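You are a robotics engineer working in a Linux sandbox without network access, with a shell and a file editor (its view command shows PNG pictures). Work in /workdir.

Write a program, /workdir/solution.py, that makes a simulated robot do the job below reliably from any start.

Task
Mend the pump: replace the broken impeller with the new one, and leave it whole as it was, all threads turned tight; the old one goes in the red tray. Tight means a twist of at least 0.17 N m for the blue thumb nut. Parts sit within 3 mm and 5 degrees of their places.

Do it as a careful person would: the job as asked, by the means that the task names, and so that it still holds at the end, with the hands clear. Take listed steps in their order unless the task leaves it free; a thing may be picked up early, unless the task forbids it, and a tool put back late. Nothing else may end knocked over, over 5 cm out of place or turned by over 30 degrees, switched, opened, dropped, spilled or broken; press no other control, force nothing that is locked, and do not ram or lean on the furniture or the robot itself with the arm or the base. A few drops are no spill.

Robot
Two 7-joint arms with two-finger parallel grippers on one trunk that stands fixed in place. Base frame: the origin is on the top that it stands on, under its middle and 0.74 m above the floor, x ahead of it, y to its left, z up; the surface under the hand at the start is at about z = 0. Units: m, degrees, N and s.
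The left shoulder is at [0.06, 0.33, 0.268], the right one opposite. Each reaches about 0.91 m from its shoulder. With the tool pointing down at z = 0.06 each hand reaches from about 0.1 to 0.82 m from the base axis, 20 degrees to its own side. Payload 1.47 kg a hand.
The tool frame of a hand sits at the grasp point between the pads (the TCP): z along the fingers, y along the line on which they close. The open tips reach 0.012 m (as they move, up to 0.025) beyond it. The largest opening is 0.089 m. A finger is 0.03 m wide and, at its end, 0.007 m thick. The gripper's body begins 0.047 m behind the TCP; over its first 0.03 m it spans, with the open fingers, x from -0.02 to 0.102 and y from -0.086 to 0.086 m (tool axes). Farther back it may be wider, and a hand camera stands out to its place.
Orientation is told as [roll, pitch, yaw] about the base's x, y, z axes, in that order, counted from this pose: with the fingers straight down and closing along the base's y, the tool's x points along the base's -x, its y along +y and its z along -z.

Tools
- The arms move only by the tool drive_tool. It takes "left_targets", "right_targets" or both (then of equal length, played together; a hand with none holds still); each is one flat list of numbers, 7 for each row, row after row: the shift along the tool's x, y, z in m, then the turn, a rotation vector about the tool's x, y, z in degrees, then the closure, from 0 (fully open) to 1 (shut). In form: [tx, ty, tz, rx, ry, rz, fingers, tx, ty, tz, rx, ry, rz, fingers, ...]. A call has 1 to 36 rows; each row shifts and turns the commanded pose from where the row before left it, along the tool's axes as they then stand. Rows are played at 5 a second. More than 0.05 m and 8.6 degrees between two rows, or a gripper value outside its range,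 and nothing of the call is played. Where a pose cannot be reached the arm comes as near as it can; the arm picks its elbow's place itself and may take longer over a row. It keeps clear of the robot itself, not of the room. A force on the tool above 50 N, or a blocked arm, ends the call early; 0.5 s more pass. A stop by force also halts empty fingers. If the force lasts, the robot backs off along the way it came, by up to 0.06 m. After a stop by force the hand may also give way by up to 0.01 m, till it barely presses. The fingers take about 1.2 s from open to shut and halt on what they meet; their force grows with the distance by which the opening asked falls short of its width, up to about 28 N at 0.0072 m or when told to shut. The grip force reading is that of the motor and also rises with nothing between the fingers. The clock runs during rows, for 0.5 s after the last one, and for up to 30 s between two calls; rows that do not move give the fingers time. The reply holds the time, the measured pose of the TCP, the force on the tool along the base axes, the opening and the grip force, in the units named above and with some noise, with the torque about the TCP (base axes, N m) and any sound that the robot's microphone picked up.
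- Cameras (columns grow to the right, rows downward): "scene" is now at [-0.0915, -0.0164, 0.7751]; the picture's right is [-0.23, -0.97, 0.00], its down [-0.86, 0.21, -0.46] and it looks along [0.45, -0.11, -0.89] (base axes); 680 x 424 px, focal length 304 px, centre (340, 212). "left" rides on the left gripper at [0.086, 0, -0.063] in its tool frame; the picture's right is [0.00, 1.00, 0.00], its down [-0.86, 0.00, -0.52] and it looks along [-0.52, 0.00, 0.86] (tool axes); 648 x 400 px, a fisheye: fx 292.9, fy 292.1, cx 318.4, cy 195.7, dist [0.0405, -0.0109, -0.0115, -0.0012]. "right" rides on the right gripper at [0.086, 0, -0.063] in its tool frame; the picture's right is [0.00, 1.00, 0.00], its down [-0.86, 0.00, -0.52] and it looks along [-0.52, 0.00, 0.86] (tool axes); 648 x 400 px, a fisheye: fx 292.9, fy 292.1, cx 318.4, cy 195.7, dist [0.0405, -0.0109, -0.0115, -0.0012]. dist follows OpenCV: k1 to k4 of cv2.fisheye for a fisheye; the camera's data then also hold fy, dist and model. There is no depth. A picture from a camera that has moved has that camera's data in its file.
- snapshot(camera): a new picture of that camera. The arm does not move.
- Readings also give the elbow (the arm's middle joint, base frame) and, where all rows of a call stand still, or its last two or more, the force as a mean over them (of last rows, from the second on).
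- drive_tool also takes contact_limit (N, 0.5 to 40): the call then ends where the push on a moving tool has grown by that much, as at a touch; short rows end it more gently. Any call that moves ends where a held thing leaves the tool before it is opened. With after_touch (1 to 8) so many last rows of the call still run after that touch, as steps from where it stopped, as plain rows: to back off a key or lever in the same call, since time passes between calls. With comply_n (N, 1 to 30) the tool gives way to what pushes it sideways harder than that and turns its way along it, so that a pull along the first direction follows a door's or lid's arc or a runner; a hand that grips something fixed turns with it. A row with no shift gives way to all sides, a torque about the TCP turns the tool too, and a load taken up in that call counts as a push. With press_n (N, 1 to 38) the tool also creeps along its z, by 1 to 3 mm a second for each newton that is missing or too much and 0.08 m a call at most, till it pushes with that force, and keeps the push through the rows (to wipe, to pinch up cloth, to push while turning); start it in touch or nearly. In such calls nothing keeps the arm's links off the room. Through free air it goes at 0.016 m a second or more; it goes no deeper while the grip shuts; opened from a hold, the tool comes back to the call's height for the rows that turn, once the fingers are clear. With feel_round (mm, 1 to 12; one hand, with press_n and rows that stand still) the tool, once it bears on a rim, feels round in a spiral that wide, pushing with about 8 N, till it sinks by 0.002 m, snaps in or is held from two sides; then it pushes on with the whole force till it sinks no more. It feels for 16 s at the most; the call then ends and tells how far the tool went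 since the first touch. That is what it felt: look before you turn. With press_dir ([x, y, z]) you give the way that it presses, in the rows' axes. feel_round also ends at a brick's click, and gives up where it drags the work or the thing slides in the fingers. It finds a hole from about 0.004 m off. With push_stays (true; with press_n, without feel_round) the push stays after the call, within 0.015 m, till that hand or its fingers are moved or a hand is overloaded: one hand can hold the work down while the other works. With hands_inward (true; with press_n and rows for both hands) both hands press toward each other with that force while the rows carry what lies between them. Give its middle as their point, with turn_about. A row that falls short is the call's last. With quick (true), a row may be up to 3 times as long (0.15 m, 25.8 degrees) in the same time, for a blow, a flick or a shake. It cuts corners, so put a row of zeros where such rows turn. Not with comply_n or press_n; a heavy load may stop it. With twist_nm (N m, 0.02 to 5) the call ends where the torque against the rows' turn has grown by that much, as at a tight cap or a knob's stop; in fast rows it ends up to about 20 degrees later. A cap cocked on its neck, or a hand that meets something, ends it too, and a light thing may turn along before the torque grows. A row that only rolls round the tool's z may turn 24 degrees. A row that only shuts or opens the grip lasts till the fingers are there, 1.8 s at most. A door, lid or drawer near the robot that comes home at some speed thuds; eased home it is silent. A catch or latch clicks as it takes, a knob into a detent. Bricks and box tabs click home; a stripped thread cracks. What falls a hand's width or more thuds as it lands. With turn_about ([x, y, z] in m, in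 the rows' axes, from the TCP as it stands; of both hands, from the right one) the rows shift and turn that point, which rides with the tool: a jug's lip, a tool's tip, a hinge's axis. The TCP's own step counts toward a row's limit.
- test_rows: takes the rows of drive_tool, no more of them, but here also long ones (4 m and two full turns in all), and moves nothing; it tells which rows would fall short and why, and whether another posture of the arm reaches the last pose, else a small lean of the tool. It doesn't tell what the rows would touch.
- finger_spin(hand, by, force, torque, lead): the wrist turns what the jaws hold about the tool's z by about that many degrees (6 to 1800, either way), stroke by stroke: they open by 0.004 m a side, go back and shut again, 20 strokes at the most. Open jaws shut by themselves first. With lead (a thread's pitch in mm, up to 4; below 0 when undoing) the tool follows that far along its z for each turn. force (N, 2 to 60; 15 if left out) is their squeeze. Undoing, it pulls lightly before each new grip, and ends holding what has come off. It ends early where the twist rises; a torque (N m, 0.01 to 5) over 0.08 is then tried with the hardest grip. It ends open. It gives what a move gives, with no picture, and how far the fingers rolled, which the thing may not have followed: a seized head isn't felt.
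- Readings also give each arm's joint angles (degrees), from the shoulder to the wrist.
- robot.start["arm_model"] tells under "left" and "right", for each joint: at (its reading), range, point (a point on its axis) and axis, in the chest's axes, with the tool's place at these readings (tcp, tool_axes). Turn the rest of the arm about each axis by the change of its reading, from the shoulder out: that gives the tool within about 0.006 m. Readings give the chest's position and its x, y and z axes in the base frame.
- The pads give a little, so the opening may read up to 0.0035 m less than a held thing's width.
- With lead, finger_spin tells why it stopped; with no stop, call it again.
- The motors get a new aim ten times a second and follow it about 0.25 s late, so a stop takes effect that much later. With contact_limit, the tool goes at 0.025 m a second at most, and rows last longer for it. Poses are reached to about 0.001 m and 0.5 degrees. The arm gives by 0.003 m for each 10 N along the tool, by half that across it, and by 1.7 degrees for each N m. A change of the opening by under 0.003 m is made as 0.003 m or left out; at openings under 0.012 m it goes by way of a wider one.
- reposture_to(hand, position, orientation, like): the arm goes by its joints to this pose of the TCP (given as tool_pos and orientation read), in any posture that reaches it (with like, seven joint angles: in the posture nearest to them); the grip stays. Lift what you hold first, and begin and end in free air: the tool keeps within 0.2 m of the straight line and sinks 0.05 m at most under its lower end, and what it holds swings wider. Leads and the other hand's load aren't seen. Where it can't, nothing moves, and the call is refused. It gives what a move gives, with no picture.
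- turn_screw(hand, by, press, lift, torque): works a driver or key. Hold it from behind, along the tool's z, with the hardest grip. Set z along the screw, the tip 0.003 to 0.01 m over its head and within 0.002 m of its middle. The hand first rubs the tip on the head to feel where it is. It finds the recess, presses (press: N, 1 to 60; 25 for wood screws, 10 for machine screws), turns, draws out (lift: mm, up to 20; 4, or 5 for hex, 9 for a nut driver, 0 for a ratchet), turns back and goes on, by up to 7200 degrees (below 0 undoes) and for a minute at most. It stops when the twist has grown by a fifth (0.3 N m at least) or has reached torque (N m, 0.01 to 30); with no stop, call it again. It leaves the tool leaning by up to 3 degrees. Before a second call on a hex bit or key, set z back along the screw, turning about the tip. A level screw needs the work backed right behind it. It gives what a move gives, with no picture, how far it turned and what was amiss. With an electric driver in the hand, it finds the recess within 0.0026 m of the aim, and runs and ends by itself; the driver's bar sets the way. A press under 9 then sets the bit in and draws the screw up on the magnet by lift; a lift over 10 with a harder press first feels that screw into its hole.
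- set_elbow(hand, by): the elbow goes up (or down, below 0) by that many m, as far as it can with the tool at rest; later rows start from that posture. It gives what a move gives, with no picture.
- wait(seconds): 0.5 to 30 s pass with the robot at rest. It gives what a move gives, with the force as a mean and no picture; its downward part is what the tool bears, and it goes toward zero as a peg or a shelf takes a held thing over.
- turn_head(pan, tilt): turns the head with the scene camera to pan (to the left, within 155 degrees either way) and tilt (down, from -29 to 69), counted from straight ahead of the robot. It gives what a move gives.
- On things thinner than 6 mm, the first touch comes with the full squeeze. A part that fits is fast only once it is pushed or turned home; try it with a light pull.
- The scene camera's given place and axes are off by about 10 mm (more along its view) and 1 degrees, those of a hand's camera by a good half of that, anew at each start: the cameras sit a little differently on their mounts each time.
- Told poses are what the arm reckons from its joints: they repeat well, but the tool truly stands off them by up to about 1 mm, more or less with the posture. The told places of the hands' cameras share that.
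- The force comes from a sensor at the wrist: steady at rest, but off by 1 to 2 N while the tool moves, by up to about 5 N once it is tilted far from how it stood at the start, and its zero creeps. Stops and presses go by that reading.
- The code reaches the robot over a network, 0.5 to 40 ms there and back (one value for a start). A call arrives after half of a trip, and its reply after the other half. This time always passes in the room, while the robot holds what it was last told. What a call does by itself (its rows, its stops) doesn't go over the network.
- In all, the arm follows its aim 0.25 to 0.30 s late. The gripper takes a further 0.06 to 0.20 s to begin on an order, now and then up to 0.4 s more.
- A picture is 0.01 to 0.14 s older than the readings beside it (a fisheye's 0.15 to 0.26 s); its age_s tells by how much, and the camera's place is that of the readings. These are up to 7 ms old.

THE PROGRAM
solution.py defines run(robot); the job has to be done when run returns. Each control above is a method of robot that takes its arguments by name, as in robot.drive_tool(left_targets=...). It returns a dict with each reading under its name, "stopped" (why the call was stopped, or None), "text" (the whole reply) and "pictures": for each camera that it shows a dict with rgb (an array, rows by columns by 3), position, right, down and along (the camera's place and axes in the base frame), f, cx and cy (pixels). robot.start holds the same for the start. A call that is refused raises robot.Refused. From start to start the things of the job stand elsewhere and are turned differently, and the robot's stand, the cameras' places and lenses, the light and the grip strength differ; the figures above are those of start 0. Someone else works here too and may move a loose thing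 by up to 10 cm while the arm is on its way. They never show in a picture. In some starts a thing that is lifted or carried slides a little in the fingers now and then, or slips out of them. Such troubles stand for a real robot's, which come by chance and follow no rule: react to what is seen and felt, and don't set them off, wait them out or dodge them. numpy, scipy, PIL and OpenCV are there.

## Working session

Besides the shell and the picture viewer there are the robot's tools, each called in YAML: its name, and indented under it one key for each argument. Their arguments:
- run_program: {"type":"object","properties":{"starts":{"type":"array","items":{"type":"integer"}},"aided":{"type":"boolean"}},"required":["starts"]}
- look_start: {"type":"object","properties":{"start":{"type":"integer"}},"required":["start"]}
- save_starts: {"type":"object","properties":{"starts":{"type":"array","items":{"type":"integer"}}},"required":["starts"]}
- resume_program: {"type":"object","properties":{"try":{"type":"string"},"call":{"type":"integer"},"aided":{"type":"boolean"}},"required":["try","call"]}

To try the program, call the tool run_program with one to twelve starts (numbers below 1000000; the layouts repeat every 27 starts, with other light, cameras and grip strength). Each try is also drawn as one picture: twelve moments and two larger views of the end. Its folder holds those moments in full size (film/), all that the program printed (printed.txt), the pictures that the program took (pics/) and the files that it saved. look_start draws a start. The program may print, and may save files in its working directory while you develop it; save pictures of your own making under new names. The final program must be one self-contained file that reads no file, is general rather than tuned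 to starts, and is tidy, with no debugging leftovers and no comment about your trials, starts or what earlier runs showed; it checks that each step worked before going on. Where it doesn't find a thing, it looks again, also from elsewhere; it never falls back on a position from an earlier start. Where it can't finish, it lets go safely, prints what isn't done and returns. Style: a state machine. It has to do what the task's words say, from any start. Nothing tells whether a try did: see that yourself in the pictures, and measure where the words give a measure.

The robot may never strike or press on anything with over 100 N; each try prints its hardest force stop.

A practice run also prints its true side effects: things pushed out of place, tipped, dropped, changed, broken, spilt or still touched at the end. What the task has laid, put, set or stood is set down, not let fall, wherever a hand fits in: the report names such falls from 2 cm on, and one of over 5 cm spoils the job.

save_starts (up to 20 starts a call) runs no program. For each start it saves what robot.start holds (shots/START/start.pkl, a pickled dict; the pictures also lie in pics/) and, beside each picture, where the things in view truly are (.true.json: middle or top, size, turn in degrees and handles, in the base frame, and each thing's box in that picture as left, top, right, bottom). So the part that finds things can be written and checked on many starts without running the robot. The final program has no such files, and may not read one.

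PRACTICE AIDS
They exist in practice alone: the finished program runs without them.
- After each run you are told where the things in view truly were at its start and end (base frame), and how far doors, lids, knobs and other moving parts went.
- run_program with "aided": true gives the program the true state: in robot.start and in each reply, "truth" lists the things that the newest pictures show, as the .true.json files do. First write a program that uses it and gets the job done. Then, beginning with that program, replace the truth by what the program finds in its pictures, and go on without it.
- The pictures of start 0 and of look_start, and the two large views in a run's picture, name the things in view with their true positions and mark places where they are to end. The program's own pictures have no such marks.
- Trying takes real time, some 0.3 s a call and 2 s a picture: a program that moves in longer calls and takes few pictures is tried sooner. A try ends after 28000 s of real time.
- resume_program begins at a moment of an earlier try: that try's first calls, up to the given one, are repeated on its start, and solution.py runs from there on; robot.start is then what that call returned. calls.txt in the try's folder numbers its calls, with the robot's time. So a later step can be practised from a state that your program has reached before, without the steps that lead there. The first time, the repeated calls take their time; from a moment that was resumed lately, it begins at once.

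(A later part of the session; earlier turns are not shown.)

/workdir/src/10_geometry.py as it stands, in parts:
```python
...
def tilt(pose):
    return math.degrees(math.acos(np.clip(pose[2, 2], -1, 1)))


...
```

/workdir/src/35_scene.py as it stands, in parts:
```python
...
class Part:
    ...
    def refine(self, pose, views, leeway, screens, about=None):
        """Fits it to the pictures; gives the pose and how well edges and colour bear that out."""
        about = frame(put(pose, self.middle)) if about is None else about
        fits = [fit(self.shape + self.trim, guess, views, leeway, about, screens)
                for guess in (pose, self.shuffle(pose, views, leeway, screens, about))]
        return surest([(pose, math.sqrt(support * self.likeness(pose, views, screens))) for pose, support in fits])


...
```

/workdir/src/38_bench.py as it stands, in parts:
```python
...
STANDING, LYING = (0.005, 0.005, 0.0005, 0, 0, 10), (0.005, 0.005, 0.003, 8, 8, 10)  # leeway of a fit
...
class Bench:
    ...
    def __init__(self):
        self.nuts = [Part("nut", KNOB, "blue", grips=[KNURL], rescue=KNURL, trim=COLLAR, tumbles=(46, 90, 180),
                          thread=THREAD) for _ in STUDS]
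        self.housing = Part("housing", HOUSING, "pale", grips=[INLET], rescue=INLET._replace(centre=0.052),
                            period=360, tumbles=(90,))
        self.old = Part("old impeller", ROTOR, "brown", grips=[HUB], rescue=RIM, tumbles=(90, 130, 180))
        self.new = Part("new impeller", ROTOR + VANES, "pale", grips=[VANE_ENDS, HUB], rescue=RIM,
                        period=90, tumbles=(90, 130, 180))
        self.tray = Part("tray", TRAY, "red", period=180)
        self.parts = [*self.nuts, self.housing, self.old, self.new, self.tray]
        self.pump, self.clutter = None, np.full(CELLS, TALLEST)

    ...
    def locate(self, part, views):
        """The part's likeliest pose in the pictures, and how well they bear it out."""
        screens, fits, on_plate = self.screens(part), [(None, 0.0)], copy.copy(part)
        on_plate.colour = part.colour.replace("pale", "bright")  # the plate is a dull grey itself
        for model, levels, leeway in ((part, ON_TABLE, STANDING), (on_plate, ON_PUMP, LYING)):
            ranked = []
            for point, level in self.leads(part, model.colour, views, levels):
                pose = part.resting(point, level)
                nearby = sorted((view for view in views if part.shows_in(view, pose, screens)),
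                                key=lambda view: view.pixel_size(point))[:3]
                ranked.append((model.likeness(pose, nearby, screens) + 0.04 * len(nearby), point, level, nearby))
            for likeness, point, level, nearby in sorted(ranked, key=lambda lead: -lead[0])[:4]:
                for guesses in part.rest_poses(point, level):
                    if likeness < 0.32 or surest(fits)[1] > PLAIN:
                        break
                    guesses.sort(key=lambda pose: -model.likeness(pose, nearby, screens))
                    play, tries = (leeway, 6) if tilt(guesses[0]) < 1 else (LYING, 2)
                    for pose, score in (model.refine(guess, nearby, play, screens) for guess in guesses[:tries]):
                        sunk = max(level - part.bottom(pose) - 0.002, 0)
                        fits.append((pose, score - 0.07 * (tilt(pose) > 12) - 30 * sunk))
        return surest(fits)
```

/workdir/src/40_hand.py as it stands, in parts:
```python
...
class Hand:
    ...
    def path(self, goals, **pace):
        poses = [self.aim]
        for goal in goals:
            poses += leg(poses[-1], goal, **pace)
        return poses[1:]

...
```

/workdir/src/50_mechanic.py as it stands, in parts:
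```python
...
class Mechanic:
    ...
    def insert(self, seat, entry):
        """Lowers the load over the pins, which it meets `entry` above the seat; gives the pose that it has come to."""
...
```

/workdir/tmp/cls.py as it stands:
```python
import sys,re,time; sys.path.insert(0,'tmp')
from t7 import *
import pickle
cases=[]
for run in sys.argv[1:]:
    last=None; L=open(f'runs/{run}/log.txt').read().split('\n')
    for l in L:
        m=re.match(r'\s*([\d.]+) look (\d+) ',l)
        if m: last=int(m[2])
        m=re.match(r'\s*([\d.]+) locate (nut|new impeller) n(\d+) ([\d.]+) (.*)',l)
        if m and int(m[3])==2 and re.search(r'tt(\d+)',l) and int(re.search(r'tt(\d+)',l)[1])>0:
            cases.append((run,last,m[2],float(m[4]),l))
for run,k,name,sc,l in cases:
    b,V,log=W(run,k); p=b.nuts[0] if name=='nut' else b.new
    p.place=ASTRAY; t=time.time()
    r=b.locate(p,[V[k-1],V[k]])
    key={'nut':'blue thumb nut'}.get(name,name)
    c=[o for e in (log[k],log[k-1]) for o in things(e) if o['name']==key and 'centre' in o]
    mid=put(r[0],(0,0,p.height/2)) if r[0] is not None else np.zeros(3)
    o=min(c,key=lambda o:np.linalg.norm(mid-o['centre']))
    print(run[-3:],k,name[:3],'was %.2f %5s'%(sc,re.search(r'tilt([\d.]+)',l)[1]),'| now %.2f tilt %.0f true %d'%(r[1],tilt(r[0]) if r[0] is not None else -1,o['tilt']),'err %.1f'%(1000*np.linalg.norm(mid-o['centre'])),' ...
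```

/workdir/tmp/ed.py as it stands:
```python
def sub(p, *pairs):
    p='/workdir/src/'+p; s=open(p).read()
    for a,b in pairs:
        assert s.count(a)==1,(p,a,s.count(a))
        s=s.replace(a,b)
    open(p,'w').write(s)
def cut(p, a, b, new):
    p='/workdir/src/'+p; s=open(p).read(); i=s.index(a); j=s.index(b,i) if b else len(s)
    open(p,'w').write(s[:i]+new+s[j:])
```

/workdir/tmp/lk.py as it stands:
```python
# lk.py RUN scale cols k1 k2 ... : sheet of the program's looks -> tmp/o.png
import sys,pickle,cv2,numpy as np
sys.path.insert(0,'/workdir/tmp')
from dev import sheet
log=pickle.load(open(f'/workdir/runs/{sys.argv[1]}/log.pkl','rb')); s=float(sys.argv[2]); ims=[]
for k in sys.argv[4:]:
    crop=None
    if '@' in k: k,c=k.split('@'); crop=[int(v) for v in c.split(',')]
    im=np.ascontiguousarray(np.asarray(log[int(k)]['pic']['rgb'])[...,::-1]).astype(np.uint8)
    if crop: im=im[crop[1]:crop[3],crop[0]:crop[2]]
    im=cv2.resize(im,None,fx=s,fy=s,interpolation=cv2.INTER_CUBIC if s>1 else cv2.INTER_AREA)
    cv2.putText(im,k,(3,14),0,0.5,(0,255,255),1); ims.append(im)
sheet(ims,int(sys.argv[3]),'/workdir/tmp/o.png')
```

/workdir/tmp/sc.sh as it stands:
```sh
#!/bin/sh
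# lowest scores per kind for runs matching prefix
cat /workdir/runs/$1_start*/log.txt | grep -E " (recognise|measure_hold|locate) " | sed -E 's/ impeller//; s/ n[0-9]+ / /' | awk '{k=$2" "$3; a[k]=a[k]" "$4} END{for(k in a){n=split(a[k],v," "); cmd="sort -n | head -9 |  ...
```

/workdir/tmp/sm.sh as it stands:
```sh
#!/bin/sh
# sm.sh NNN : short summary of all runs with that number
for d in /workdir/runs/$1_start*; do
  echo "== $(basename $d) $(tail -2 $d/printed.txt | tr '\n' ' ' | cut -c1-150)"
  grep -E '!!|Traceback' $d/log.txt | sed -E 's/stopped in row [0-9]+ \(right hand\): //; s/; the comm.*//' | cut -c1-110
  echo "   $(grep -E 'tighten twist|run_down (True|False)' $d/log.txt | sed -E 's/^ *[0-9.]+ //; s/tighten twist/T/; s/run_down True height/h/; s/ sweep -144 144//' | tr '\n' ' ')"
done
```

run_program:
  starts: [153,154,155,156,157,158,159,160,161,162,163,164]
  aided: true

```text
start 153: the program ran to its end; ended at 898 s after 507 calls; force stops 0; side effects: none; picture: runs/035_start153/film.png
truly, at the start (base frame, m): new impeller middle [0.129, -0.203, 0.012], turned 58.0 degrees; pump housing middle [0.147, -0.062, 0.103], turned -45.0 degrees; blue thumb nut middle [0.186, -0.101, 0.113], turned -45.0 degrees; blue thumb nut middle [0.158, -0.011, 0.113], turned -45.0 degrees; blue thumb nut middle [0.096, -0.073, 0.113], turned -45.0 degrees; broken impeller middle [0.148, -0.064, 0.086], turned -45.0 degrees; red tray inside top [0.339, -0.376, 0.004], turned -20.0 degrees; red tray middle [0.339, -0.376, 0.013], turned -20.0 degrees; pump leaflet middle [0.473, -0.052, 0.133], turned -32.0 degrees
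truly, at the end (base frame, m): new impeller middle [0.149, -0.063, 0.086], turned 45.0 degrees; pump housing middle [0.147, -0.061, 0.103], turned -45.0 degrees; blue thumb nut middle [0.186, -0.101, 0.113], turned -25.0 degrees; blue thumb nut middle [0.158, -0.011, 0.113], turned -5.0 degrees; blue thumb nut middle [0.096, -0.073, 0.113], turned -63.0 degrees; broken impeller middle [0.34, -0.374, 0.016], turned -108.0 degrees; red tray inside top [0.339, -0.376, 0.004], turned -20.0 degrees; pump leaflet middle [0.473, -0.052, 0.133], turned -32.0 degrees; red tray middle [0.339, -0.376, 0.013], turned -20.0 degrees
The pump is mended.
end 898.4

start 154: the program ran to its end; ended at 807 s after 453 calls; force stops 0; side effects: none; picture: runs/035_start154/film.png
truly, at the start (base frame, m): new impeller middle [0.201, -0.352, 0.012], turned -32.0 degrees; pump housing middle [0.147, -0.062, 0.103], turned -45.0 degrees; blue thumb nut middle [0.186, -0.101, 0.113], turned -45.0 degrees; blue thumb nut middle [0.158, -0.011, 0.113], turned -45.0 degrees; blue thumb nut middle [0.096, -0.073, 0.113], turned -45.0 degrees; broken impeller middle [0.148, -0.064, 0.086], turned -45.0 degrees; red tray inside top [0.367, -0.46, 0.004], turned -29.0 degrees; pump leaflet middle [0.506, -0.056, 0.133], turned -62.0 degrees; red tray middle [0.367, -0.46, 0.013], turned -29.0 degrees
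truly, at the end (base frame, m): new impeller middle [0.149, -0.064, 0.086], turned 45.0 degrees; pump housing middle [0.147, -0.061, 0.103], turned -45.0 degrees; blue thumb nut middle [0.186, -0.101, 0.113], turned -35.0 degrees; blue thumb nut middle [0.158, -0.011, 0.113], turned -9.0 degrees; blue thumb nut middle [0.096, -0.073, 0.113], turned -11.0 degrees; broken impeller middle [0.369, -0.46, 0.016], turned 179.0 degrees; red tray inside top [0.367, -0.46, 0.004], turned -29.0 degrees; pump leaflet middle [0.506, -0.056, 0.133], turned -62.0 degrees
The pump is mended.
end 806.5

start 155: the program ran to its end; ended at 832 s after 454 calls; force stops 0; side effects: none; picture: runs/035_start155/film.png
truly, at the start (base frame, m): new impeller middle [0.232, -0.163, 0.012], turned 11.0 degrees; pump housing middle [0.147, -0.062, 0.103], turned -45.0 degrees; blue thumb nut middle [0.186, -0.101, 0.113], turned -45.0 degrees; blue thumb nut middle [0.158, -0.011, 0.113], turned -45.0 degrees; blue thumb nut middle [0.096, -0.073, 0.113], turned -45.0 degrees; broken impeller middle [0.148, -0.064, 0.086], turned -45.0 degrees; red tray inside top [0.361, -0.424, 0.004], turned -66.0 degrees; red tray middle [0.361, -0.424, 0.013], turned -66.0 degrees; pump leaflet middle [0.529, -0.032, 0.133], turned -42.0 degrees
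truly, at the end (base frame, m): new impeller middle [0.148, -0.063, 0.086], turned 45.0 degrees; pump housing middle [0.147, -0.062, 0.103], turned -45.0 degrees; blue thumb nut middle [0.186, -0.101, 0.113], turned -44.0 degrees; blue thumb nut middle [0.158, -0.011, 0.113], turned 2.0 degrees; blue thumb nut middle [0.096, -0.073, 0.113], turned -12.0 degrees; broken impeller middle [0.362, -0.425, 0.016], turned -136.0 degrees; red tray inside top [0.361, -0.424, 0.004], turned -66.0 degrees; pump leaflet middle [0.529, -0.032, 0.133], turned -42.0 degrees
The pump is mended.
end 832.3

start 156: the program ran to its end; ended at 863 s after 481 calls; force stops 0; side effects: none; picture: runs/035_start156/film.png
truly, at the start (base frame, m): new impeller middle [0.116, -0.073, 0.012], turned -103.0 degrees; pump housing middle [0.21, -0.047, 0.103], turned -90.0 degrees; blue thumb nut middle [0.21, -0.103, 0.113], turned -90.0 degrees; blue thumb nut middle [0.253, -0.02, 0.113], turned -90.0 degrees; blue thumb nut middle [0.167, -0.02, 0.113], turned -90.0 degrees; red tray inside top [0.177, -0.367, 0.004], turned 82.0 degrees; pump leaflet middle [0.484, -0.17, 0.133], turned -100.0 degrees; red tray middle [0.177, -0.367, 0.013], turned 82.0 degrees
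truly, at the end (base frame, m): pump housing middle [0.21, -0.047, 0.103], turned -90.0 degrees; blue thumb nut middle [0.21, -0.103, 0.113], turned -82.0 degrees; blue thumb nut middle [0.253, -0.02, 0.113], turned -48.0 degrees; blue thumb nut middle [0.167, -0.02, 0.113], turned 6.0 degrees; broken impeller middle [0.174, -0.368, 0.016], turned 143.0 degrees; red tray inside top [0.177, -0.367, 0.004], turned 82.0 degrees; pump leaflet middle [0.484, -0.17, 0.133], turned -100.0 degrees
The pump is mended.
end 863.5

start 157: the program ran to its end; ended at 1177 s after 631 calls; force stops 0; side effects: none; picture: runs/035_start157/film.png
truly, at the start (base frame, m): new impeller middle [0.28, -0.207, 0.012], turned -46.0 degrees; pump housing middle [0.21, -0.047, 0.103], turned -90.0 degrees; blue thumb nut middle [0.21, -0.103, 0.113], turned -90.0 degrees; blue thumb nut middle [0.253, -0.02, 0.113], turned -90.0 degrees; blue thumb nut middle [0.167, -0.02, 0.113], turned -90.0 degrees; broken impeller middle [0.21, -0.05, 0.086], turned -90.0 degrees; red tray inside top [0.289, -0.34, 0.004], turned 149.0 degrees; pump leaflet middle [0.538, -0.294, 0.133], turned -95.0 degrees; red tray middle [0.289, -0.34, 0.013], turned 149.0 degrees
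truly, at the end (base frame, m): new impeller middle [0.21, -0.05, 0.086], turned -90.0 degrees; pump housing middle [0.21, -0.047, 0.103], turned -90.0 degrees; blue thumb nut middle [0.21, -0.103, 0.113], turned -97.0 degrees; blue thumb nut middle [0.253, -0.02, 0.113], turned -85.0 degrees; blue thumb nut middle [0.167, -0.02, 0.113], turned -12.0 degrees; broken impeller middle [0.291, -0.341, 0.016], turned -159.0 degrees; red tray inside top [0.289, -0.34, 0.004], turned 149.0 degrees; pump leaflet middle [0.538, -0.294, 0.133], turned -95.0 degrees; red tray middle [0.289, -0.34, 0.013], turned 149.0 degrees
While fitting the new impeller: stopped in row 10 (right hand): the held thing left the tool; the commanded pose is now the measured one
While putting the housing back: stopped in row 5 (right hand): the held thing left the tool; the commanded pose is now the measured one
The pump is mended.
end 1176.7

start 158: the program ran to its end; ended at 930 s after 516 calls; force stops 0; side effects: none; picture: runs/035_start158/film.png
truly, at the start (base frame, m): new impeller middle [0.165, 0.054, 0.012], turned -158.0 degrees; pump housing middle [0.26, 0.053, 0.103], turned -90.0 degrees; blue thumb nut middle [0.26, -0.003, 0.113], turned -90.0 degrees; blue thumb nut middle [0.303, 0.08, 0.113], turned -90.0 degrees; blue thumb nut middle [0.217, 0.08, 0.113], turned -90.0 degrees; broken impeller middle [0.26, 0.05, 0.086], turned -90.0 degrees; red tray inside top [0.225, -0.318, 0.004], turned -60.0 degrees; pump leaflet middle [0.558, -0.206, 0.133], turned -102.0 degrees; red tray middle [0.225, -0.318, 0.013], turned -60.0 degrees
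truly, at the end (base frame, m): new impeller middle [0.26, 0.05, 0.086], turned 90.0 degrees; pump housing middle [0.26, 0.052, 0.103], turned -89.0 degrees; blue thumb nut middle [0.26, -0.003, 0.113], turned -19.0 degrees; blue thumb nut middle [0.303, 0.08, 0.113], turned -105.0 degrees; blue thumb nut middle [0.217, 0.08, 0.113], turned -107.0 degrees; broken impeller middle [0.225, -0.317, 0.016], turned -165.0 degrees; red tray inside top [0.225, -0.318, 0.004], turned -60.0 degrees; pump leaflet middle [0.558, -0.206, 0.133], turned -102.0 degrees; red tray middle [0.225, -0.318, 0.013], turned -60.0 degrees
The pump is mended.
end 929.8

start 159: the program ran to its end; ended at 798 s after 468 calls; force stops 0; side effects: none; picture: runs/035_start159/film.png
truly, at the start (base frame, m): new impeller middle [0.398, 0.018, 0.012], turned 7.0 degrees; pump housing middle [0.26, 0.053, 0.103], turned -90.0 degrees; blue thumb nut middle [0.26, -0.003, 0.113], turned -90.0 degrees; blue thumb nut middle [0.303, 0.08, 0.113], turned -90.0 degrees; blue thumb nut middle [0.217, 0.08, 0.113], turned -90.0 degrees; broken impeller middle [0.26, 0.05, 0.086], turned -90.0 degrees; red tray inside top [0.273, -0.413, 0.004], turned -84.0 degrees; pump leaflet middle [0.517, -0.248, 0.133], turned -83.0 degrees; red tray middle [0.273, -0.413, 0.013], turned -84.0 degrees
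truly, at the end (base frame, m): new impeller middle [0.26, 0.05, 0.086], turned 0.0 degrees; pump housing middle [0.261, 0.052, 0.103], turned -90.0 degrees; blue thumb nut middle [0.26, -0.003, 0.113], turned -14.0 degrees; blue thumb nut middle [0.303, 0.08, 0.113], turned -102.0 degrees; blue thumb nut middle [0.217, 0.08, 0.113], turned 40.0 degrees; broken impeller middle [0.274, -0.415, 0.016], turned -179.0 degrees; red tray inside top [0.273, -0.413, 0.004], turned -84.0 degrees; pump leaflet middle [0.517, -0.248, 0.133], turned -83.0 degrees
While taking a nut off: stopped in row 20 (right hand): the held thing left the tool; the commanded pose is now the measured one
The pump is mended.
end 798.0

start 160: the program ran to its end; ended at 851 s after 458 calls; force stops 0; side effects: none; picture: runs/035_start160/film.png
truly, at the start (base frame, m): new impeller middle [0.386, -0.153, 0.012], turned 85.0 degrees; pump housing middle [0.147, -0.062, 0.103], turned -45.0 degrees; blue thumb nut middle [0.186, -0.101, 0.113], turned -45.0 degrees; blue thumb nut middle [0.158, -0.011, 0.113], turned -45.0 degrees; blue thumb nut middle [0.096, -0.073, 0.113], turned -45.0 degrees; broken impeller middle [0.148, -0.064, 0.086], turned -45.0 degrees; red tray inside top [0.362, -0.423, 0.004], turned -31.0 degrees; pump leaflet middle [0.53, -0.04, 0.133], turned -54.0 degrees; red tray middle [0.362, -0.423, 0.013], turned -31.0 degrees
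truly, at the end (base frame, m): new impeller middle [0.148, -0.064, 0.086], turned -136.0 degrees; pump housing middle [0.147, -0.062, 0.103], turned -45.0 degrees; blue thumb nut middle [0.186, -0.101, 0.113], turned 89.0 degrees; blue thumb nut middle [0.158, -0.011, 0.113], turned -25.0 degrees; blue thumb nut middle [0.096, -0.073, 0.113], turned -22.0 degrees; broken impeller middle [0.364, -0.423, 0.016], turned -121.0 degrees; red tray inside top [0.362, -0.423, 0.004], turned -31.0 degrees; pump leaflet middle [0.53, -0.04, 0.133], turned -54.0 degrees
The pump is mended.
end 850.7

start 161: the program ran to its end; ended at 863 s after 457 calls; force stops 0; side effects: none; picture: runs/035_start161/film.png
truly, at the start (base frame, m): new impeller middle [0.372, -0.018, 0.012], turned -62.0 degrees; pump housing middle [0.26, 0.053, 0.103], turned -90.0 degrees; blue thumb nut middle [0.26, -0.003, 0.113], turned -90.0 degrees; blue thumb nut middle [0.303, 0.081, 0.113], turned -90.0 degrees; blue thumb nut middle [0.217, 0.08, 0.113], turned -90.0 degrees; red tray inside top [0.23, -0.249, 0.004], turned -84.0 degrees; pump leaflet middle [0.551, -0.213, 0.133], turned -82.0 degrees; red tray middle [0.23, -0.249, 0.013], turned -84.0 degrees; pencil case middle [0.586, 0.475, 0.03], turned -83.0 degrees
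truly, at the end (base frame, m): new impeller middle [0.26, 0.051, 0.086], turned -90.0 degrees; pump housing middle [0.26, 0.053, 0.103], turned -90.0 degrees; blue thumb nut middle [0.26, -0.003, 0.113], turned -27.0 degrees; blue thumb nut middle [0.303, 0.081, 0.113], turned -135.0 degrees; blue thumb nut middle [0.217, 0.08, 0.113], turned -129.0 degrees; broken impeller middle [0.228, -0.252, 0.016], turned -130.0 degrees; red tray inside top [0.23, -0.249, 0.004], turned -84.0 degrees; pump leaflet middle [0.551, -0.213, 0.133], turned -82.0 degrees; red tray middle [0.23, -0.249, 0.013], turned -84.0 degrees
The pump is mended.
end 863.0

start 162: the program ran to its end; ended at 1964 s after 886 calls; force stops 0; side effects: none; picture: runs/035_start162/film.png
truly, at the start (base frame, m): new impeller middle [0.352, -0.229, 0.012], turned -42.0 degrees; pump housing middle [0.26, 0.053, 0.103], turned -90.0 degrees; blue thumb nut middle [0.26, -0.003, 0.113], turned -90.0 degrees; blue thumb nut middle [0.303, 0.081, 0.113], turned -90.0 degrees; blue thumb nut middle [0.217, 0.08, 0.113], turned -90.0 degrees; broken impeller middle [0.26, 0.05, 0.086], turned -90.0 degrees; red tray inside top [0.317, -0.353, 0.004], turned -84.0 degrees; pump leaflet middle [0.526, -0.242, 0.133], turned -98.0 degrees; red tray middle [0.317, -0.353, 0.013], turned -84.0 degrees
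truly, at the end (base frame, m): new impeller middle [0.261, 0.05, 0.086], turned 180.0 degrees; pump housing middle [0.26, 0.053, 0.103], turned -90.0 degrees; blue thumb nut middle [0.26, -0.003, 0.113], turned -14.0 degrees; blue thumb nut middle [0.303, 0.081, 0.113], turned -85.0 degrees; blue thumb nut middle [0.217, 0.08, 0.113], turned 20.0 degrees; broken impeller middle [0.319, -0.353, 0.016], turned 149.0 degrees; red tray inside top [0.317, -0.353, 0.004], turned -84.0 degrees; pump leaflet middle [0.526, -0.242, 0.133], turned -98.0 degrees; red tray middle [0.317, -0.353, 0.013], turned -84.0 degrees
While taking the housing off: stopped in row 12 (right hand): the held thing left the tool; the commanded pose is now the measured one
While taking the housing off: stopped in row 12 (right hand): the held thing left the tool; the commanded pose is now the measured one
While fitting the new impeller: stopped in row 14 (right hand): the held thing left the tool; the commanded pose is now the measured one
While standing a fallen part up: the new impeller is not where it was seen
While standing a fallen part up: the new impeller is not where it was seen
The pump is mended.
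end 1964.2

start 163: the program ran to its end; ended at 822 s after 454 calls; force stops 0; side effects: none; picture: runs/035_start163/film.png
truly, at the start (base frame, m): new impeller middle [0.206, -0.24, 0.012], turned 46.0 degrees; pump housing middle [0.26, 0.053, 0.103], turned -90.0 degrees; blue thumb nut middle [0.26, -0.003, 0.113], turned -90.0 degrees; blue thumb nut middle [0.303, 0.081, 0.113], turned -90.0 degrees; blue thumb nut middle [0.217, 0.08, 0.113], turned -90.0 degrees; broken impeller middle [0.26, 0.05, 0.086], turned -90.0 degrees; red tray inside top [0.247, -0.373, 0.004], turned -72.0 degrees; pump leaflet middle [0.465, -0.267, 0.133], turned -93.0 degrees; red tray middle [0.247, -0.373, 0.013], turned -72.0 degrees
truly, at the end (base frame, m): new impeller middle [0.26, 0.051, 0.086], turned 90.0 degrees; pump housing middle [0.26, 0.053, 0.103], turned -90.0 degrees; blue thumb nut middle [0.26, -0.003, 0.113], turned -47.0 degrees; blue thumb nut middle [0.303, 0.081, 0.113], turned -131.0 degrees; blue thumb nut middle [0.217, 0.08, 0.113], turned 1.0 degrees; broken impeller middle [0.244, -0.372, 0.016], turned 108.0 degrees; red tray inside top [0.247, -0.373, 0.004], turned -72.0 degrees; pump leaflet middle [0.465, -0.267, 0.133], turned -93.0 degrees; red tray middle [0.247, -0.373, 0.013], turned -72.0 degrees
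The pump is mended.
end 822.2

start 164: the program ran to its end; ended at 869 s after 478 calls; force stops 0; side effects: none; picture: runs/035_start164/film.png
truly, at the start (base frame, m): new impeller middle [0.256, 0.027, 0.012], turned -135.0 degrees; pump housing middle [0.16, 0.003, 0.103], turned -90.0 degrees; blue thumb nut middle [0.16, -0.053, 0.113], turned -90.0 degrees; blue thumb nut middle [0.203, 0.03, 0.113], turned -90.0 degrees; blue thumb nut middle [0.117, 0.03, 0.113], turned -90.0 degrees; broken impeller middle [0.16, 0.0, 0.086], turned -90.0 degrees; red tray inside top [0.055, -0.185, 0.004], turned -106.0 degrees; pump leaflet middle [0.416, -0.275, 0.133], turned -87.0 degrees; red tray middle [0.055, -0.185, 0.013], turned -106.0 degrees
truly, at the end (base frame, m): new impeller middle [0.16, 0.001, 0.086], turned -90.0 degrees; pump housing middle [0.16, 0.003, 0.103], turned -90.0 degrees; blue thumb nut middle [0.16, -0.053, 0.113], turned -87.0 degrees; blue thumb nut middle [0.203, 0.03, 0.113], turned -62.0 degrees; blue thumb nut middle [0.117, 0.03, 0.113], turned 32.0 degrees; broken impeller middle [0.055, -0.189, 0.016], turned -81.0 degrees; red tray inside top [0.055, -0.185, 0.004], turned -106.0 degrees; pump leaflet middle [0.416, -0.275, 0.133], turned -87.0 degrees
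The pump is mended.
end 868.5
```

```bash
cd /workdir; sh tmp/sm.sh 035; sh tmp/sc.sh 035; for r in 157 159 162; do echo "== $r"; grep -B4 -A0 -E "drive.*left the tool" runs/035_start$r/log.txt | sed -E "s/stopped in row ([0-9]*).*/STOP\1/; s/, /,/g; s/ +/ /g" | cut -c1-150; done
```

```text
== 035_start153 The pump is mended. end 898.4 
   h 0.4 h 0.4 h 0.4 T 0.26 T 0.35 T 0.28 
== 035_start154 The pump is mended. end 806.5 
   h 0.4 h 0.4 h 0.4 T 0.29 T 0.26 T 0.27 
== 035_start155 The pump is mended. end 832.3 
   h 0.3 h 0.4 h 0.4 T 0.28 T 0.27 T 0.38 
== 035_start156 The pump is mended. end 863.5 
   h 0.4 h 0.4 h 0.4 T 0.31 T 0.27 T 0.32 
== 035_start157 The pump is mended. end 1176.7 
 390.6 !! fit_new: the held thing left the tool
 718.6 !! fit_housing: the held thing left the tool
   h 0.4 h 0.4 h 0.4 T 0.27 T 0.29 T 0.27 
== 035_start158 The pump is mended. end 929.8 
   h 0.4 h 0.4 h 0.4 T 0.32 T 0.29 T 0.32 
== 035_start159 The pump is mended. end 798.0 
 218.1 !! remove_nut: the held thing left the tool
   h 0.4 h 0.4 h 0.4 T 0.26 T 0.30 T 0.29 
== 035_start160 The pump is mended. end 850.7 
   h 0.4 h 0.4 h 0.4 T 0.30 T 0.31 T 0.28 
== 035_start161 The pump is mended. end 863.0 
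   h 0.4 h 0.4 h 0.4 T 0.27 T 0.26 T 0.32 
== 035_start162 The pump is mended. end 1964.2 
 349.8 !! remove_housing: the held thing left the tool
 452.2 !! remove_housing: the held thing left the tool
 622.4 !! fit_new: the held thing left the tool
 799.3 !! set_right: the new impeller is not where it was seen
1130.4 !! set_right: the new impeller is not where it was seen
   h 0.4 h 0.4 h 0.4 T 0.31 T 0.29 T 0.37 
== 035_start163 The pump is mended. end 822.2 
   h 0.4 h 0.4 h 0.4 T 0.28 T 0.34 T 0.33 
== 035_start164 The pump is mended. end 868.5 
   h 0.4 h 0.4 h 0.4 T 0.29 T 0.26 T 0.26 
locate housing (4): 0.78 0.80 0.86 0.87 
locate new (36): 0.50 0.50 0.50 0.50 0.51 0.52 0.52 0.54 0.55 
locate nut (1): 0.81 
locate tray (12): 0.77 0.79 0.80 0.81 0.82 0.82 0.82 0.83 0.83 
measure_hold housing (24): 0.75 0.76 0.77 0.77 0.78 0.79 0.79 0.80 0.80 
measure_hold new (23): 0.65 0.69 0.72 0.72 0.73 0.75 0.77 0.77 0.77 
measure_hold nut (71): 0.71 0.72 0.77 0.77 0.78 0.81 0.82 0.82 0.83 
recognise housing (79): 0.00 0.79 0.80 0.82 0.82 0.83 0.83 0.83 0.83 
recognise new (99): 0.41 0.47 0.64 0.65 0.71 0.71 0.73 0.76 0.76 
recognise nut (237): 0.76 0.80 0.80 0.80 0.81 0.81 0.81 0.82 0.82 
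recognise tray (8): 0.80 0.80 0.81 0.82 0.82 0.82 0.84 0.86 
== 157
 386.7 #204 drive 1 [279.8,-207.3,30.1] [-0.1,0.0,-136.4] F [-0.4,-0.2,0.6] Tz 0.02 gap 0.0419 J [-29,-20,-1] 
 386.7 take new impeller [0.1,0.0,29.8]
 387.8 #205 drive 2 {'contact_limit': 12} [279.5,-207.6,37.6] [-0.1,0.0,-136.4] F [-1.1,-0.2,-0.5] Tz 0.01 gap 0.0419 J [-28,-20,-1] 
 387.8 choose [209.9,-50.0,103.8] w-28 lean[-0.0,0.1]
 390.6 #207 drive 10 [209.4,-50.0,138.7] [0.1,0.2,-90.1] F [-0.3,-0.2,0.3] Tz 0.01 gap 0.0339 J [-18,-10,-20] STOP10
--
 716.0 #380 drive 1 [292.7,174.0,60.1] [-0.1,-0.1,-165.5] F [-0.3,-0.2,0.1] Tz 0.0 gap 0.0323 J [-8,6,47] 
 716.0 take housing [-0.6,0.1,60.3]
 717.0 #381 drive 2 {'contact_limit': 12} [292.7,173.8,68.1] [-0.1,-0.1,-165.5] F [-0.4,-0.1,-0.6] Tz 0.0 gap 0.0323 J [-8,6,47] 
 717.0 choose [210.6,-49.7,134.3] w47 lean[0.1,0.1]
 718.6 #383 drive 13 [265.7,101.9,143.4] [0.0,0.0,-165.2] F [-0.5,-0.1,-0.1] Tz 0.01 gap 0.0256 J [-9,2,48] STOP5
== 159
 212.4 #110 drive 3 [303.1,80.8,141.8] [0.0,-0.1,22.8] F [-0.4,0.2,-0.3] Tz 0.0 gap 0.0248 J [42,-9,-137] 
 212.4 take nut [0.1,0.0,26.8]
 213.3 #111 drive 2 {'contact_limit': 12} [302.8,80.6,150.0] [0.0,-0.1,22.8] F [-0.5,0.0,0.0] Tz 0.0 gap 0.0248 J [43,-8,-138] 
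 213.3 choose [397.5,117.4,26.8] w-7 lean[0.0,-0.0]
 218.1 #113 drive 20 [397.4,117.5,48.2] [-0.1,-0.4,-120.3] F [-0.3,0.1,-0.1] Tz 0.01 gap 0.016 J [16,-12,2] STOP20
== 162
 343.3 #170 set_e 0 {'hand': 'right','by': 0.3} [259.7,50.4,165.7] [-0.1,0.0,-104.9] F [0.1,-0.2,-0.1] Tz 0.0 gap 0.0496 J [147,-2,-11] 
 345.0 #171 drive 6 {'contact_limit': 5.0} [260.0,50.9,135.1] [-0.1,0.0,-104.9] F [-0.1,-0.1,0.0] Tz 0.01 gap 0.0496 J [145,0,-13] 
 347.0 #172 drive 1 [260.0,50.9,135.1] [-0.1,0.0,-104.9] F [-0.1,-0.4,0.3] Tz 0.01 gap 0.0325 J [145,0,-13] 
 347.0 take housing [-0.6,0.1,61.1]
 349.8 #173 drive 12 {'contact_limit': 12} [260.2,50.8,181.1] [-0.1,0.2,-104.9] F [0.0,-0.2,-0.4] Tz 0.0 gap 0.026 J [144,-4,-10] STOP12
--
 445.0 #215 set_e 0 {'hand': 'right','by': 0.3} [259.9,49.5,165.5] [0.0,-0.3,-104.9] F [0.1,0.0,0.1] Tz 0.01 gap 0.05 J [150,-2,-11] 
 447.0 #216 drive 7 {'contact_limit': 5.0} [260.0,49.8,135.1] [0.0,-0.3,-104.9] F [0.3,0.1,-0.1] Tz 0.0 gap 0.05 J [148,0,-13] 
 448.9 #217 drive 1 [260.0,49.8,135.1] [0.0,-0.3,-104.9] F [0.5,0.3,-0.1] Tz -0.02 gap 0.0325 J [148,0,-13] 
 448.9 take housing [0.7,0.0,61.1]
 452.2 #218 drive 12 {'contact_limit': 12} [259.9,49.9,181.6] [0.0,-0.2,-104.9] F [0.2,0.0,-0.4] Tz 0.0 gap 0.0257 J [147,-4,-10] STOP12
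--
 618.1 #302 drive 1 [353.9,-229.5,31.5] [0.0,-7.8,-42.0] F [0.3,0.2,0.2] Tz 0.0 gap 0.042 J [-22,-27,-95] 
 618.1 take new impeller [5.4,0.0,30.7]
 619.1 #303 drive 2 {'contact_limit': 12} [353.9,-229.6,39.4] [0.0,-7.8,-42.0] F [0.2,0.1,-0.5] Tz -0.01 gap 0.042 J [-21,-26,-95] 
 619.1 choose [260.4,49.0,105.2] w-28 lean[-7.8,0.0]
 622.4 #305 drive 16 [271.6,17.6,163.0] [0.1,-7.8,-84.7] F [0.4,0.4,-0.3] Tz -0.01 gap 0.034 J [8,-5,-32] STOP14
```

```bash
cd /workdir; grep -E "locate|recognise new|!!|next_state|measure_hold" runs/035_start157/log.txt | awk '$1>385 && $1<720' | cut -c1-125; echo; grep -E "locate|recognise new|!!|next_state|measure_hold" runs/035_start162/log.txt | awk '$1>620 && $1<1500' | cut -c1-125 | head -60
```

```text
 390.6 !! fit_new: stopped in row 10 (right hand): the held thing left the tool; the commanded pose is now the measured one
 403.9 next_state -> SEARCH call 217
 413.1 locate housing n2 0.86 [292.1, 173.9, 0.1] yaw-90.3 tilt0.0 
 413.1 next_state -> SEARCH call 225
 434.5 locate new impeller n2 0.87 [228.3, -85.2, 97.8] yaw125.7 tilt177.6 
 434.5 next_state -> SET_RIGHT call 233
 468.5 recognise new impeller n1 0.89 [228.5, -84.9, 98.4] yaw126.6 tilt179.0 
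 473.8 recognise new impeller n2 0.89 [228.5, -85.1, 98.3] yaw131.2 tilt179.2 
 479.1 recognise new impeller n1 0.80 [228.7, -85.1, 98.3] yaw133.0 tilt179.8 
 489.2 measure_hold new impeller 0.72 [-5.6, -0.3, 16.1] tilt111.1 yaw-135.3 err[-0.0, 0.6, 0.5] tt107 ty43
 502.3 locate new impeller n2 0.73 [249.4, 82.7, 21.9] yaw79.8 tilt114.9 err[-0.7, 0.2, 1.0] tt111 ty39
 533.8 locate new impeller n4 0.76 [249.0, 82.9, 21.4] yaw79.8 tilt113.0 err[-0.9, 0.4, 0.9] tt111 ty39
 533.8 next_state -> SET_RIGHT call 273
 568.1 recognise new impeller n1 0.86 [248.7, 83.3, 21.5] yaw78.5 tilt111.6 err[-1.2, 0.6, 1.3] tt111 ty39
 572.5 recognise new impeller n2 0.89 [248.6, 83.0, 21.1] yaw78.8 tilt111.6 err[-1.3, 0.4, 0.9] tt111 ty39
 578.1 recognise new impeller n1 0.98 [248.2, 83.1, 21.2] yaw75.6 tilt109.8 err[-1.6, 0.4, 1.3] tt111 ty39
 586.3 measure_hold new impeller 0.87 [-3.1, -0.1, 17.4] tilt96.5 yaw63.3 err[-0.4, 0.9, 0.4] tt96 ty-6
 598.3 locate new impeller n2 0.82 [389.1, 74.0, 24.7] yaw34.1 tilt132.8 err[0.1, 1.6, 2.9] tt134 ty-34
 598.3 next_state -> SET_RIGHT call 303
 607.8 recognise new impeller n1 0.93 [389.2, 73.5, 23.1] yaw34.8 tilt134.0 err[0.2, 1.3, 1.2] tt134 ty-34
 613.8 recognise new impeller n2 0.88 [389.0, 73.2, 22.7] yaw35.6 tilt136.1 err[0.0, 1.2, 0.4] tt134 ty-34
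 619.1 recognise new impeller n1 0.64 [389.3, 73.5, 21.8] yaw34.9 tilt134.4 err[0.4, 1.3, -0.2] tt134 ty-34
 633.4 measure_hold new impeller 0.81 [-8.8, -0.3, 17.2] tilt58.3 yaw-118.3 err[-0.3, 0.5, -0.5] tt58 ty178
 649.4 locate new impeller n2 0.88 [274.6, -496.0, 0.0] yaw15.4 tilt0.0 err[-0.4, -0.0, -0.5] tt0 ty-165
 649.4 next_state -> UNWIND call 337
 661.4 next_state -> FIT_NEW call 340
 670.8 recognise new impeller n1 0.86 [274.2, -495.6, -0.1] yaw14.6 tilt0.0 err[-0.8, 0.4, -0.6] tt0 ty-165
 674.8 recognise new impeller n2 0.87 [274.6, -495.8, 0.2] yaw14.9 tilt0.0 err[-0.4, 0.2, -0.3] tt0 ty-165
 680.1 recognise new impeller n1 0.81 [275.0, -496.0, 0.4] yaw15.0 tilt0.0 err[-0.0, 0.0, -0.1] tt0 ty-165
 689.4 measure_hold new impeller 0.82 [0.0, -0.2, 29.3] tilt0.3 yaw-89.9 err[-0.2, 0.5, 0.8] tt0 ty-90
 697.5 recognise new impeller n1 0.93 [209.5, -49.7, 74.0] yaw90.2 tilt0.0 err[-0.5, 0.3, -0.5] tt0 ty-90
 697.5 next_state -> FIT_HOUSING call 366
 718.6 !! fit_housing: stopped in row 5 (right hand): the held thing left the tool; the commanded pose is now the measured on

 622.4 !! fit_new: stopped in row 14 (right hand): the held thing left the tool; the commanded pose is now the measured one
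 635.9 next_state -> SEARCH call 315
 645.1 locate new impeller n2 0.57 [288.8, -44.2, 0.0] yaw48.3 tilt0.0 err[-5.2, -4.2, -2.5] tt134 ty39
 683.2 locate new impeller n4 0.52 [287.8, -43.7, -0.1] yaw27.2 tilt0.0 err[-6.2, -3.7, -2.6] tt134 ty39
 716.3 locate new impeller n5 0.51 [287.7, -41.6, 4.1] yaw44.7 tilt0.0 err[-6.3, -1.6, 1.6] tt134 ty39
 753.3 locate new impeller n7 0.74 [294.8, -47.6, 22.0] yaw-143.5 tilt138.7 err[0.0, -0.0, -0.7] tt134 ty39
 753.3 next_state -> SET_RIGHT call 343
 788.5 recognise new impeller n1 0.76 [296.0, -47.4, 23.9] yaw-146.1 tilt136.3 err[1.3, 0.5, 1.6] tt134 ty39
 793.9 recognise new impeller n2 0.76 [295.0, -47.5, 23.1] yaw-144.7 tilt137.2 err[0.3, 0.2, 0.6] tt134 ty39
 799.3 recognise new impeller n1 0.47 [302.1, -47.2, 23.0] yaw-142.9 tilt136.0 err[7.0, 0.7, 0.7] tt134 ty39
 799.3 !! set_right: the new impeller is not where it was seen
 814.1 next_state -> SEARCH call 366
 823.8 locate new impeller n2 0.54 [290.4, -43.6, -0.1] yaw26.5 tilt0.0 err[-3.6, -3.6, -2.6] tt134 ty39
 863.9 locate new impeller n4 0.50 [291.0, -42.7, 3.7] yaw28.4 tilt0.0 err[-3.0, -2.7, 1.2] tt134 ty39
 899.0 locate new impeller n5 0.50 [291.0, -42.7, 3.7] yaw28.4 tilt0.0 err[-3.0, -2.7, 1.2] tt134 ty39
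 938.2 locate new impeller n7 0.50 [290.6, -42.5, 3.9] yaw29.3 tilt0.0 err[-3.4, -2.5, 1.4] tt134 ty39
 972.5 locate new impeller n8 0.50 [290.6, -42.5, 3.9] yaw29.3 tilt0.0 err[-3.4, -2.5, 1.4] tt134 ty39
1013.2 locate new impeller n10 0.55 [299.9, -40.7, 22.6] yaw-26.5 tilt118.7 err[-1.8, -7.2, 3.0] tt134 ty39
1046.8 locate new impeller n11 0.55 [299.9, -40.7, 22.6] yaw-26.5 tilt118.7 err[-1.8, -7.2, 3.0] tt134 ty39
1086.0 locate new impeller n13 0.78 [294.9, -47.8, 22.0] yaw-143.1 tilt138.6 err[0.4, -0.2, -0.7] tt134 ty39
1086.0 next_state -> SET_RIGHT call 421
1119.1 recognise new impeller n1 0.76 [296.0, -47.8, 24.0] yaw-146.2 tilt135.8 err[1.3, 0.2, 1.7] tt134 ty39
1124.6 recognise new impeller n2 0.80 [295.2, -47.8, 23.3] yaw-138.9 tilt136.0 err[0.5, 0.2, 1.0] tt134 ty39
1130.4 recognise new impeller n1 0.41 [306.1, -47.7, 23.1] yaw-141.9 tilt133.6 err[10.6, 0.5, 1.2] tt134 ty39
1130.4 !! set_right: the new impeller is not where it was seen
1147.2 next_state -> SEARCH call 445
1156.8 locate new impeller n2 0.52 [295.0, -44.6, 20.8] yaw124.5 tilt163.7 err[1.0, -1.4, -4.3] tt134 ty39
1194.1 locate new impeller n4 0.76 [295.1, -47.7, 22.4] yaw-132.2 tilt136.6 err[0.3, 0.1, 0.1] tt134 ty39
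1194.1 next_state -> SET_RIGHT call 461
1227.3 recognise new impeller n1 0.80 [296.5, -47.8, 24.8] yaw-133.6 tilt135.7 err[1.9, 0.2, 2.6] tt134 ty39
1232.8 recognise new impeller n2 0.82 [295.3, -47.9, 23.1] yaw-139.6 tilt135.5 err[0.5, 0.2, 0.9] tt134 ty39
1238.6 recognise new impeller n1 0.71 [294.5, -46.6, 24.9] yaw-141.8 tilt135.5 err[-0.0, 1.4, 2.7] tt134 ty39
1251.5 measure_hold new impeller 0.69 [-8.1, 0.1, 14.3] tilt80.2 yaw-140.9 err[-0.4, -1.2, 1.2] tt79 ty-42
1267.2 locate new impeller n2 0.81 [358.8, -519.9, 23.0] yaw-81.8 tilt138.5 err[0.7, -0.4, 0.3] tt134 ty17
1267.2 next_state -> UNWIND call 499
1282.6 next_state -> SET_RIGHT call 502
1292.1 recognise new impeller n1 0.91 [358.6, -520.8, 23.7] yaw-93.2 tilt135.5 err[0.3, -0.8, 1.5] tt134 ty17
1297.0 recognise new impeller n2 0.91 [358.7, -520.3, 23.2] yaw-92.4 tilt136.4 err[0.5, -0.4, 0.8] tt134 ty17
1302.6 recognise new impeller n1 0.93 [359.1, -520.4, 23.3] yaw-90.9 tilt136.4 err[0.8, -0.6, 0.9] tt134 ty17
1310.0 measure_hold new impeller 0.80 [-2.1, 0.0, 19.3] tilt87.7 yaw69.9 err[0.3, -1.2, 0.2] tt89 ty42
1321.6 locate new impeller n2 0.83 [273.6, -489.8, 24.3] yaw111.4 tilt177.2 err[-1.0, -0.7, 0.8] tt180 ty-5
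1321.6 next_state -> SET_RIGHT call 533
1334.1 recognise new impeller n1 0.84 [273.4, -489.6, 24.1] yaw112.9 tilt179.8 err[-0.6, -0.7, 0.6] tt180 ty-5
1339.8 recognise new impeller n2 0.84 [273.7, -489.9, 24.7] yaw122.7 tilt179.2 err[-0.1, -0.9, 1.2] tt180 ty-5
1345.0 recognise new impeller n1 0.65 [274.2, -489.5, 24.0] yaw123.1 tilt179.5 err[0.2, -0.4, 0.5] tt180 ty-5
1359.0 measure_hold new impeller 0.65 [-5.6, -0.6, 14.9] tilt105.9 yaw106.2 err[-1.7, -1.2, 2.0] tt105 ty129
1374.5 locate new impeller n2 0.78 [330.1, -595.3, 22.2] yaw138.3 tilt113.7 err[0.6, -0.7, 1.5] tt111 ty135
1409.2 locate new impeller n4 0.69 [329.7, -595.0, 21.6] yaw132.9 tilt112.8 err[0.2, -0.4, 1.2] tt111 ty135
1409.2 next_state -> UNWIND call 576
1449.0 next_state -> SET_RIGHT call 579
1458.6 recognise new impeller n1 0.78 [330.0, -596.2, 23.2] yaw133.8 tilt112.5 err[0.5, -1.5, 2.8] tt111 ty135
1464.2 recognise new impeller n2 0.71 [329.4, -595.5, 21.6] yaw134.8 tilt112.7 err[-0.2, -0.8, 1.2] tt111 ty135
1469.3 recognise new impeller n1 0.78 [329.7, -594.7, 20.2] yaw135.7 tilt111.3 err[0.4, -0.0, 0.0] tt111 ty135
1479.3 measure_hold new impeller 0.75 [-7.9, -0.4, 17.8] tilt39.5 yaw-102.3 err[-0.3, -0.9, 1.7] tt39 ty99
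1494.0 locate new impeller n2 0.88 [331.1, -489.0, 0.1] yaw1.5 tilt0.0 err[0.1, -0.0, -0.4] tt0 ty92
1494.0 next_state -> FIT_NEW call 612
```

```bash
cd /workdir; python3 - <<'EOF'
import sys; sys.path.insert(0,'tmp')
from ed import *
sub('38_bench.py',("period=90, tumbles=(90, 130, 180))","period=90, tumbles=(134, 111, 180))"),
("""                    play, tries = (leeway, 6) if tilt(guesses[0]) < 1 else (LYING, 2)
                    for pose, score in (model.refine(guess, nearby, play, screens) for guess in guesses[:tries]):
""","""                    play = leeway if tilt(guesses[0]) < 1 else LYING
                    for pose, score in (model.refine(guess, nearby, play, screens) for guess in guesses[:6]):
"""))
EOF
sed -i 's/int(m\[3\])==2 and re.search/int(m[3])==2 and (m[2]!="nut" or "NUT" in __import__("os").environ) and re.search/' tmp/cls.py
(python3 tmp/cls.py 035_start162 > tmp/a.txt &  python3 tmp/cls.py 035_start157 032_start141 > tmp/b.txt; wait); cat tmp/a.txt tmp/b.txt; python3 tmp/lk.py 035_start162 2 3 $(grep -B3 " 645.1 locate" runs/035_start162/log.txt | grep " look " | awk '{print $3"@174,100,474,400"}') $(awk '$1>640 && $1<690 && $2=="look"{print $3"@174,100,474,400"}' runs/035_start162/log.txt) $(awk '$1>785 && $1<800 && $2=="look"{print $3"@174,100,474,400"}' runs/035_start162/log.txt | tail -2)
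```

```text
162 37 new was 0.57   0.0 | now 0.82 tilt 138 true 134 err 0.5 9.1s
162 50 new was 0.54   0.0 | now 0.54 tilt 0 true 134 err 5.7 83.3s
162 69 new was 0.52 163.7 | now 0.59 tilt 138 true 134 err 9.7 55.1s
162 77 new was 0.81 138.5 | now 0.84 tilt 138 true 134 err 1.7 5.1s
162 83 new was 0.83 177.2 | now 0.81 tilt 168 true 180 err 3.0 5.7s
162 89 new was 0.78 113.7 | now 0.77 tilt 115 true 111 err 1.8 37.0s
157 36 new was 0.73 114.9 | now 0.77 tilt 114 true 111 err 1.4 61.0s
157 44 new was 0.82 132.8 | now 0.85 tilt 135 true 134 err 2.5 8.6s
141 72 new was 0.67 177.9 | now 0.86 tilt 136 true 134 err 1.3 7.1s
141 86 new was 0.56  90.9 | now 0.83 tilt 136 true 134 err 0.8 8.1s
141 96 new was 0.52   0.0 | now 0.60 tilt 0 true 134 err 509.9 57.5s
```

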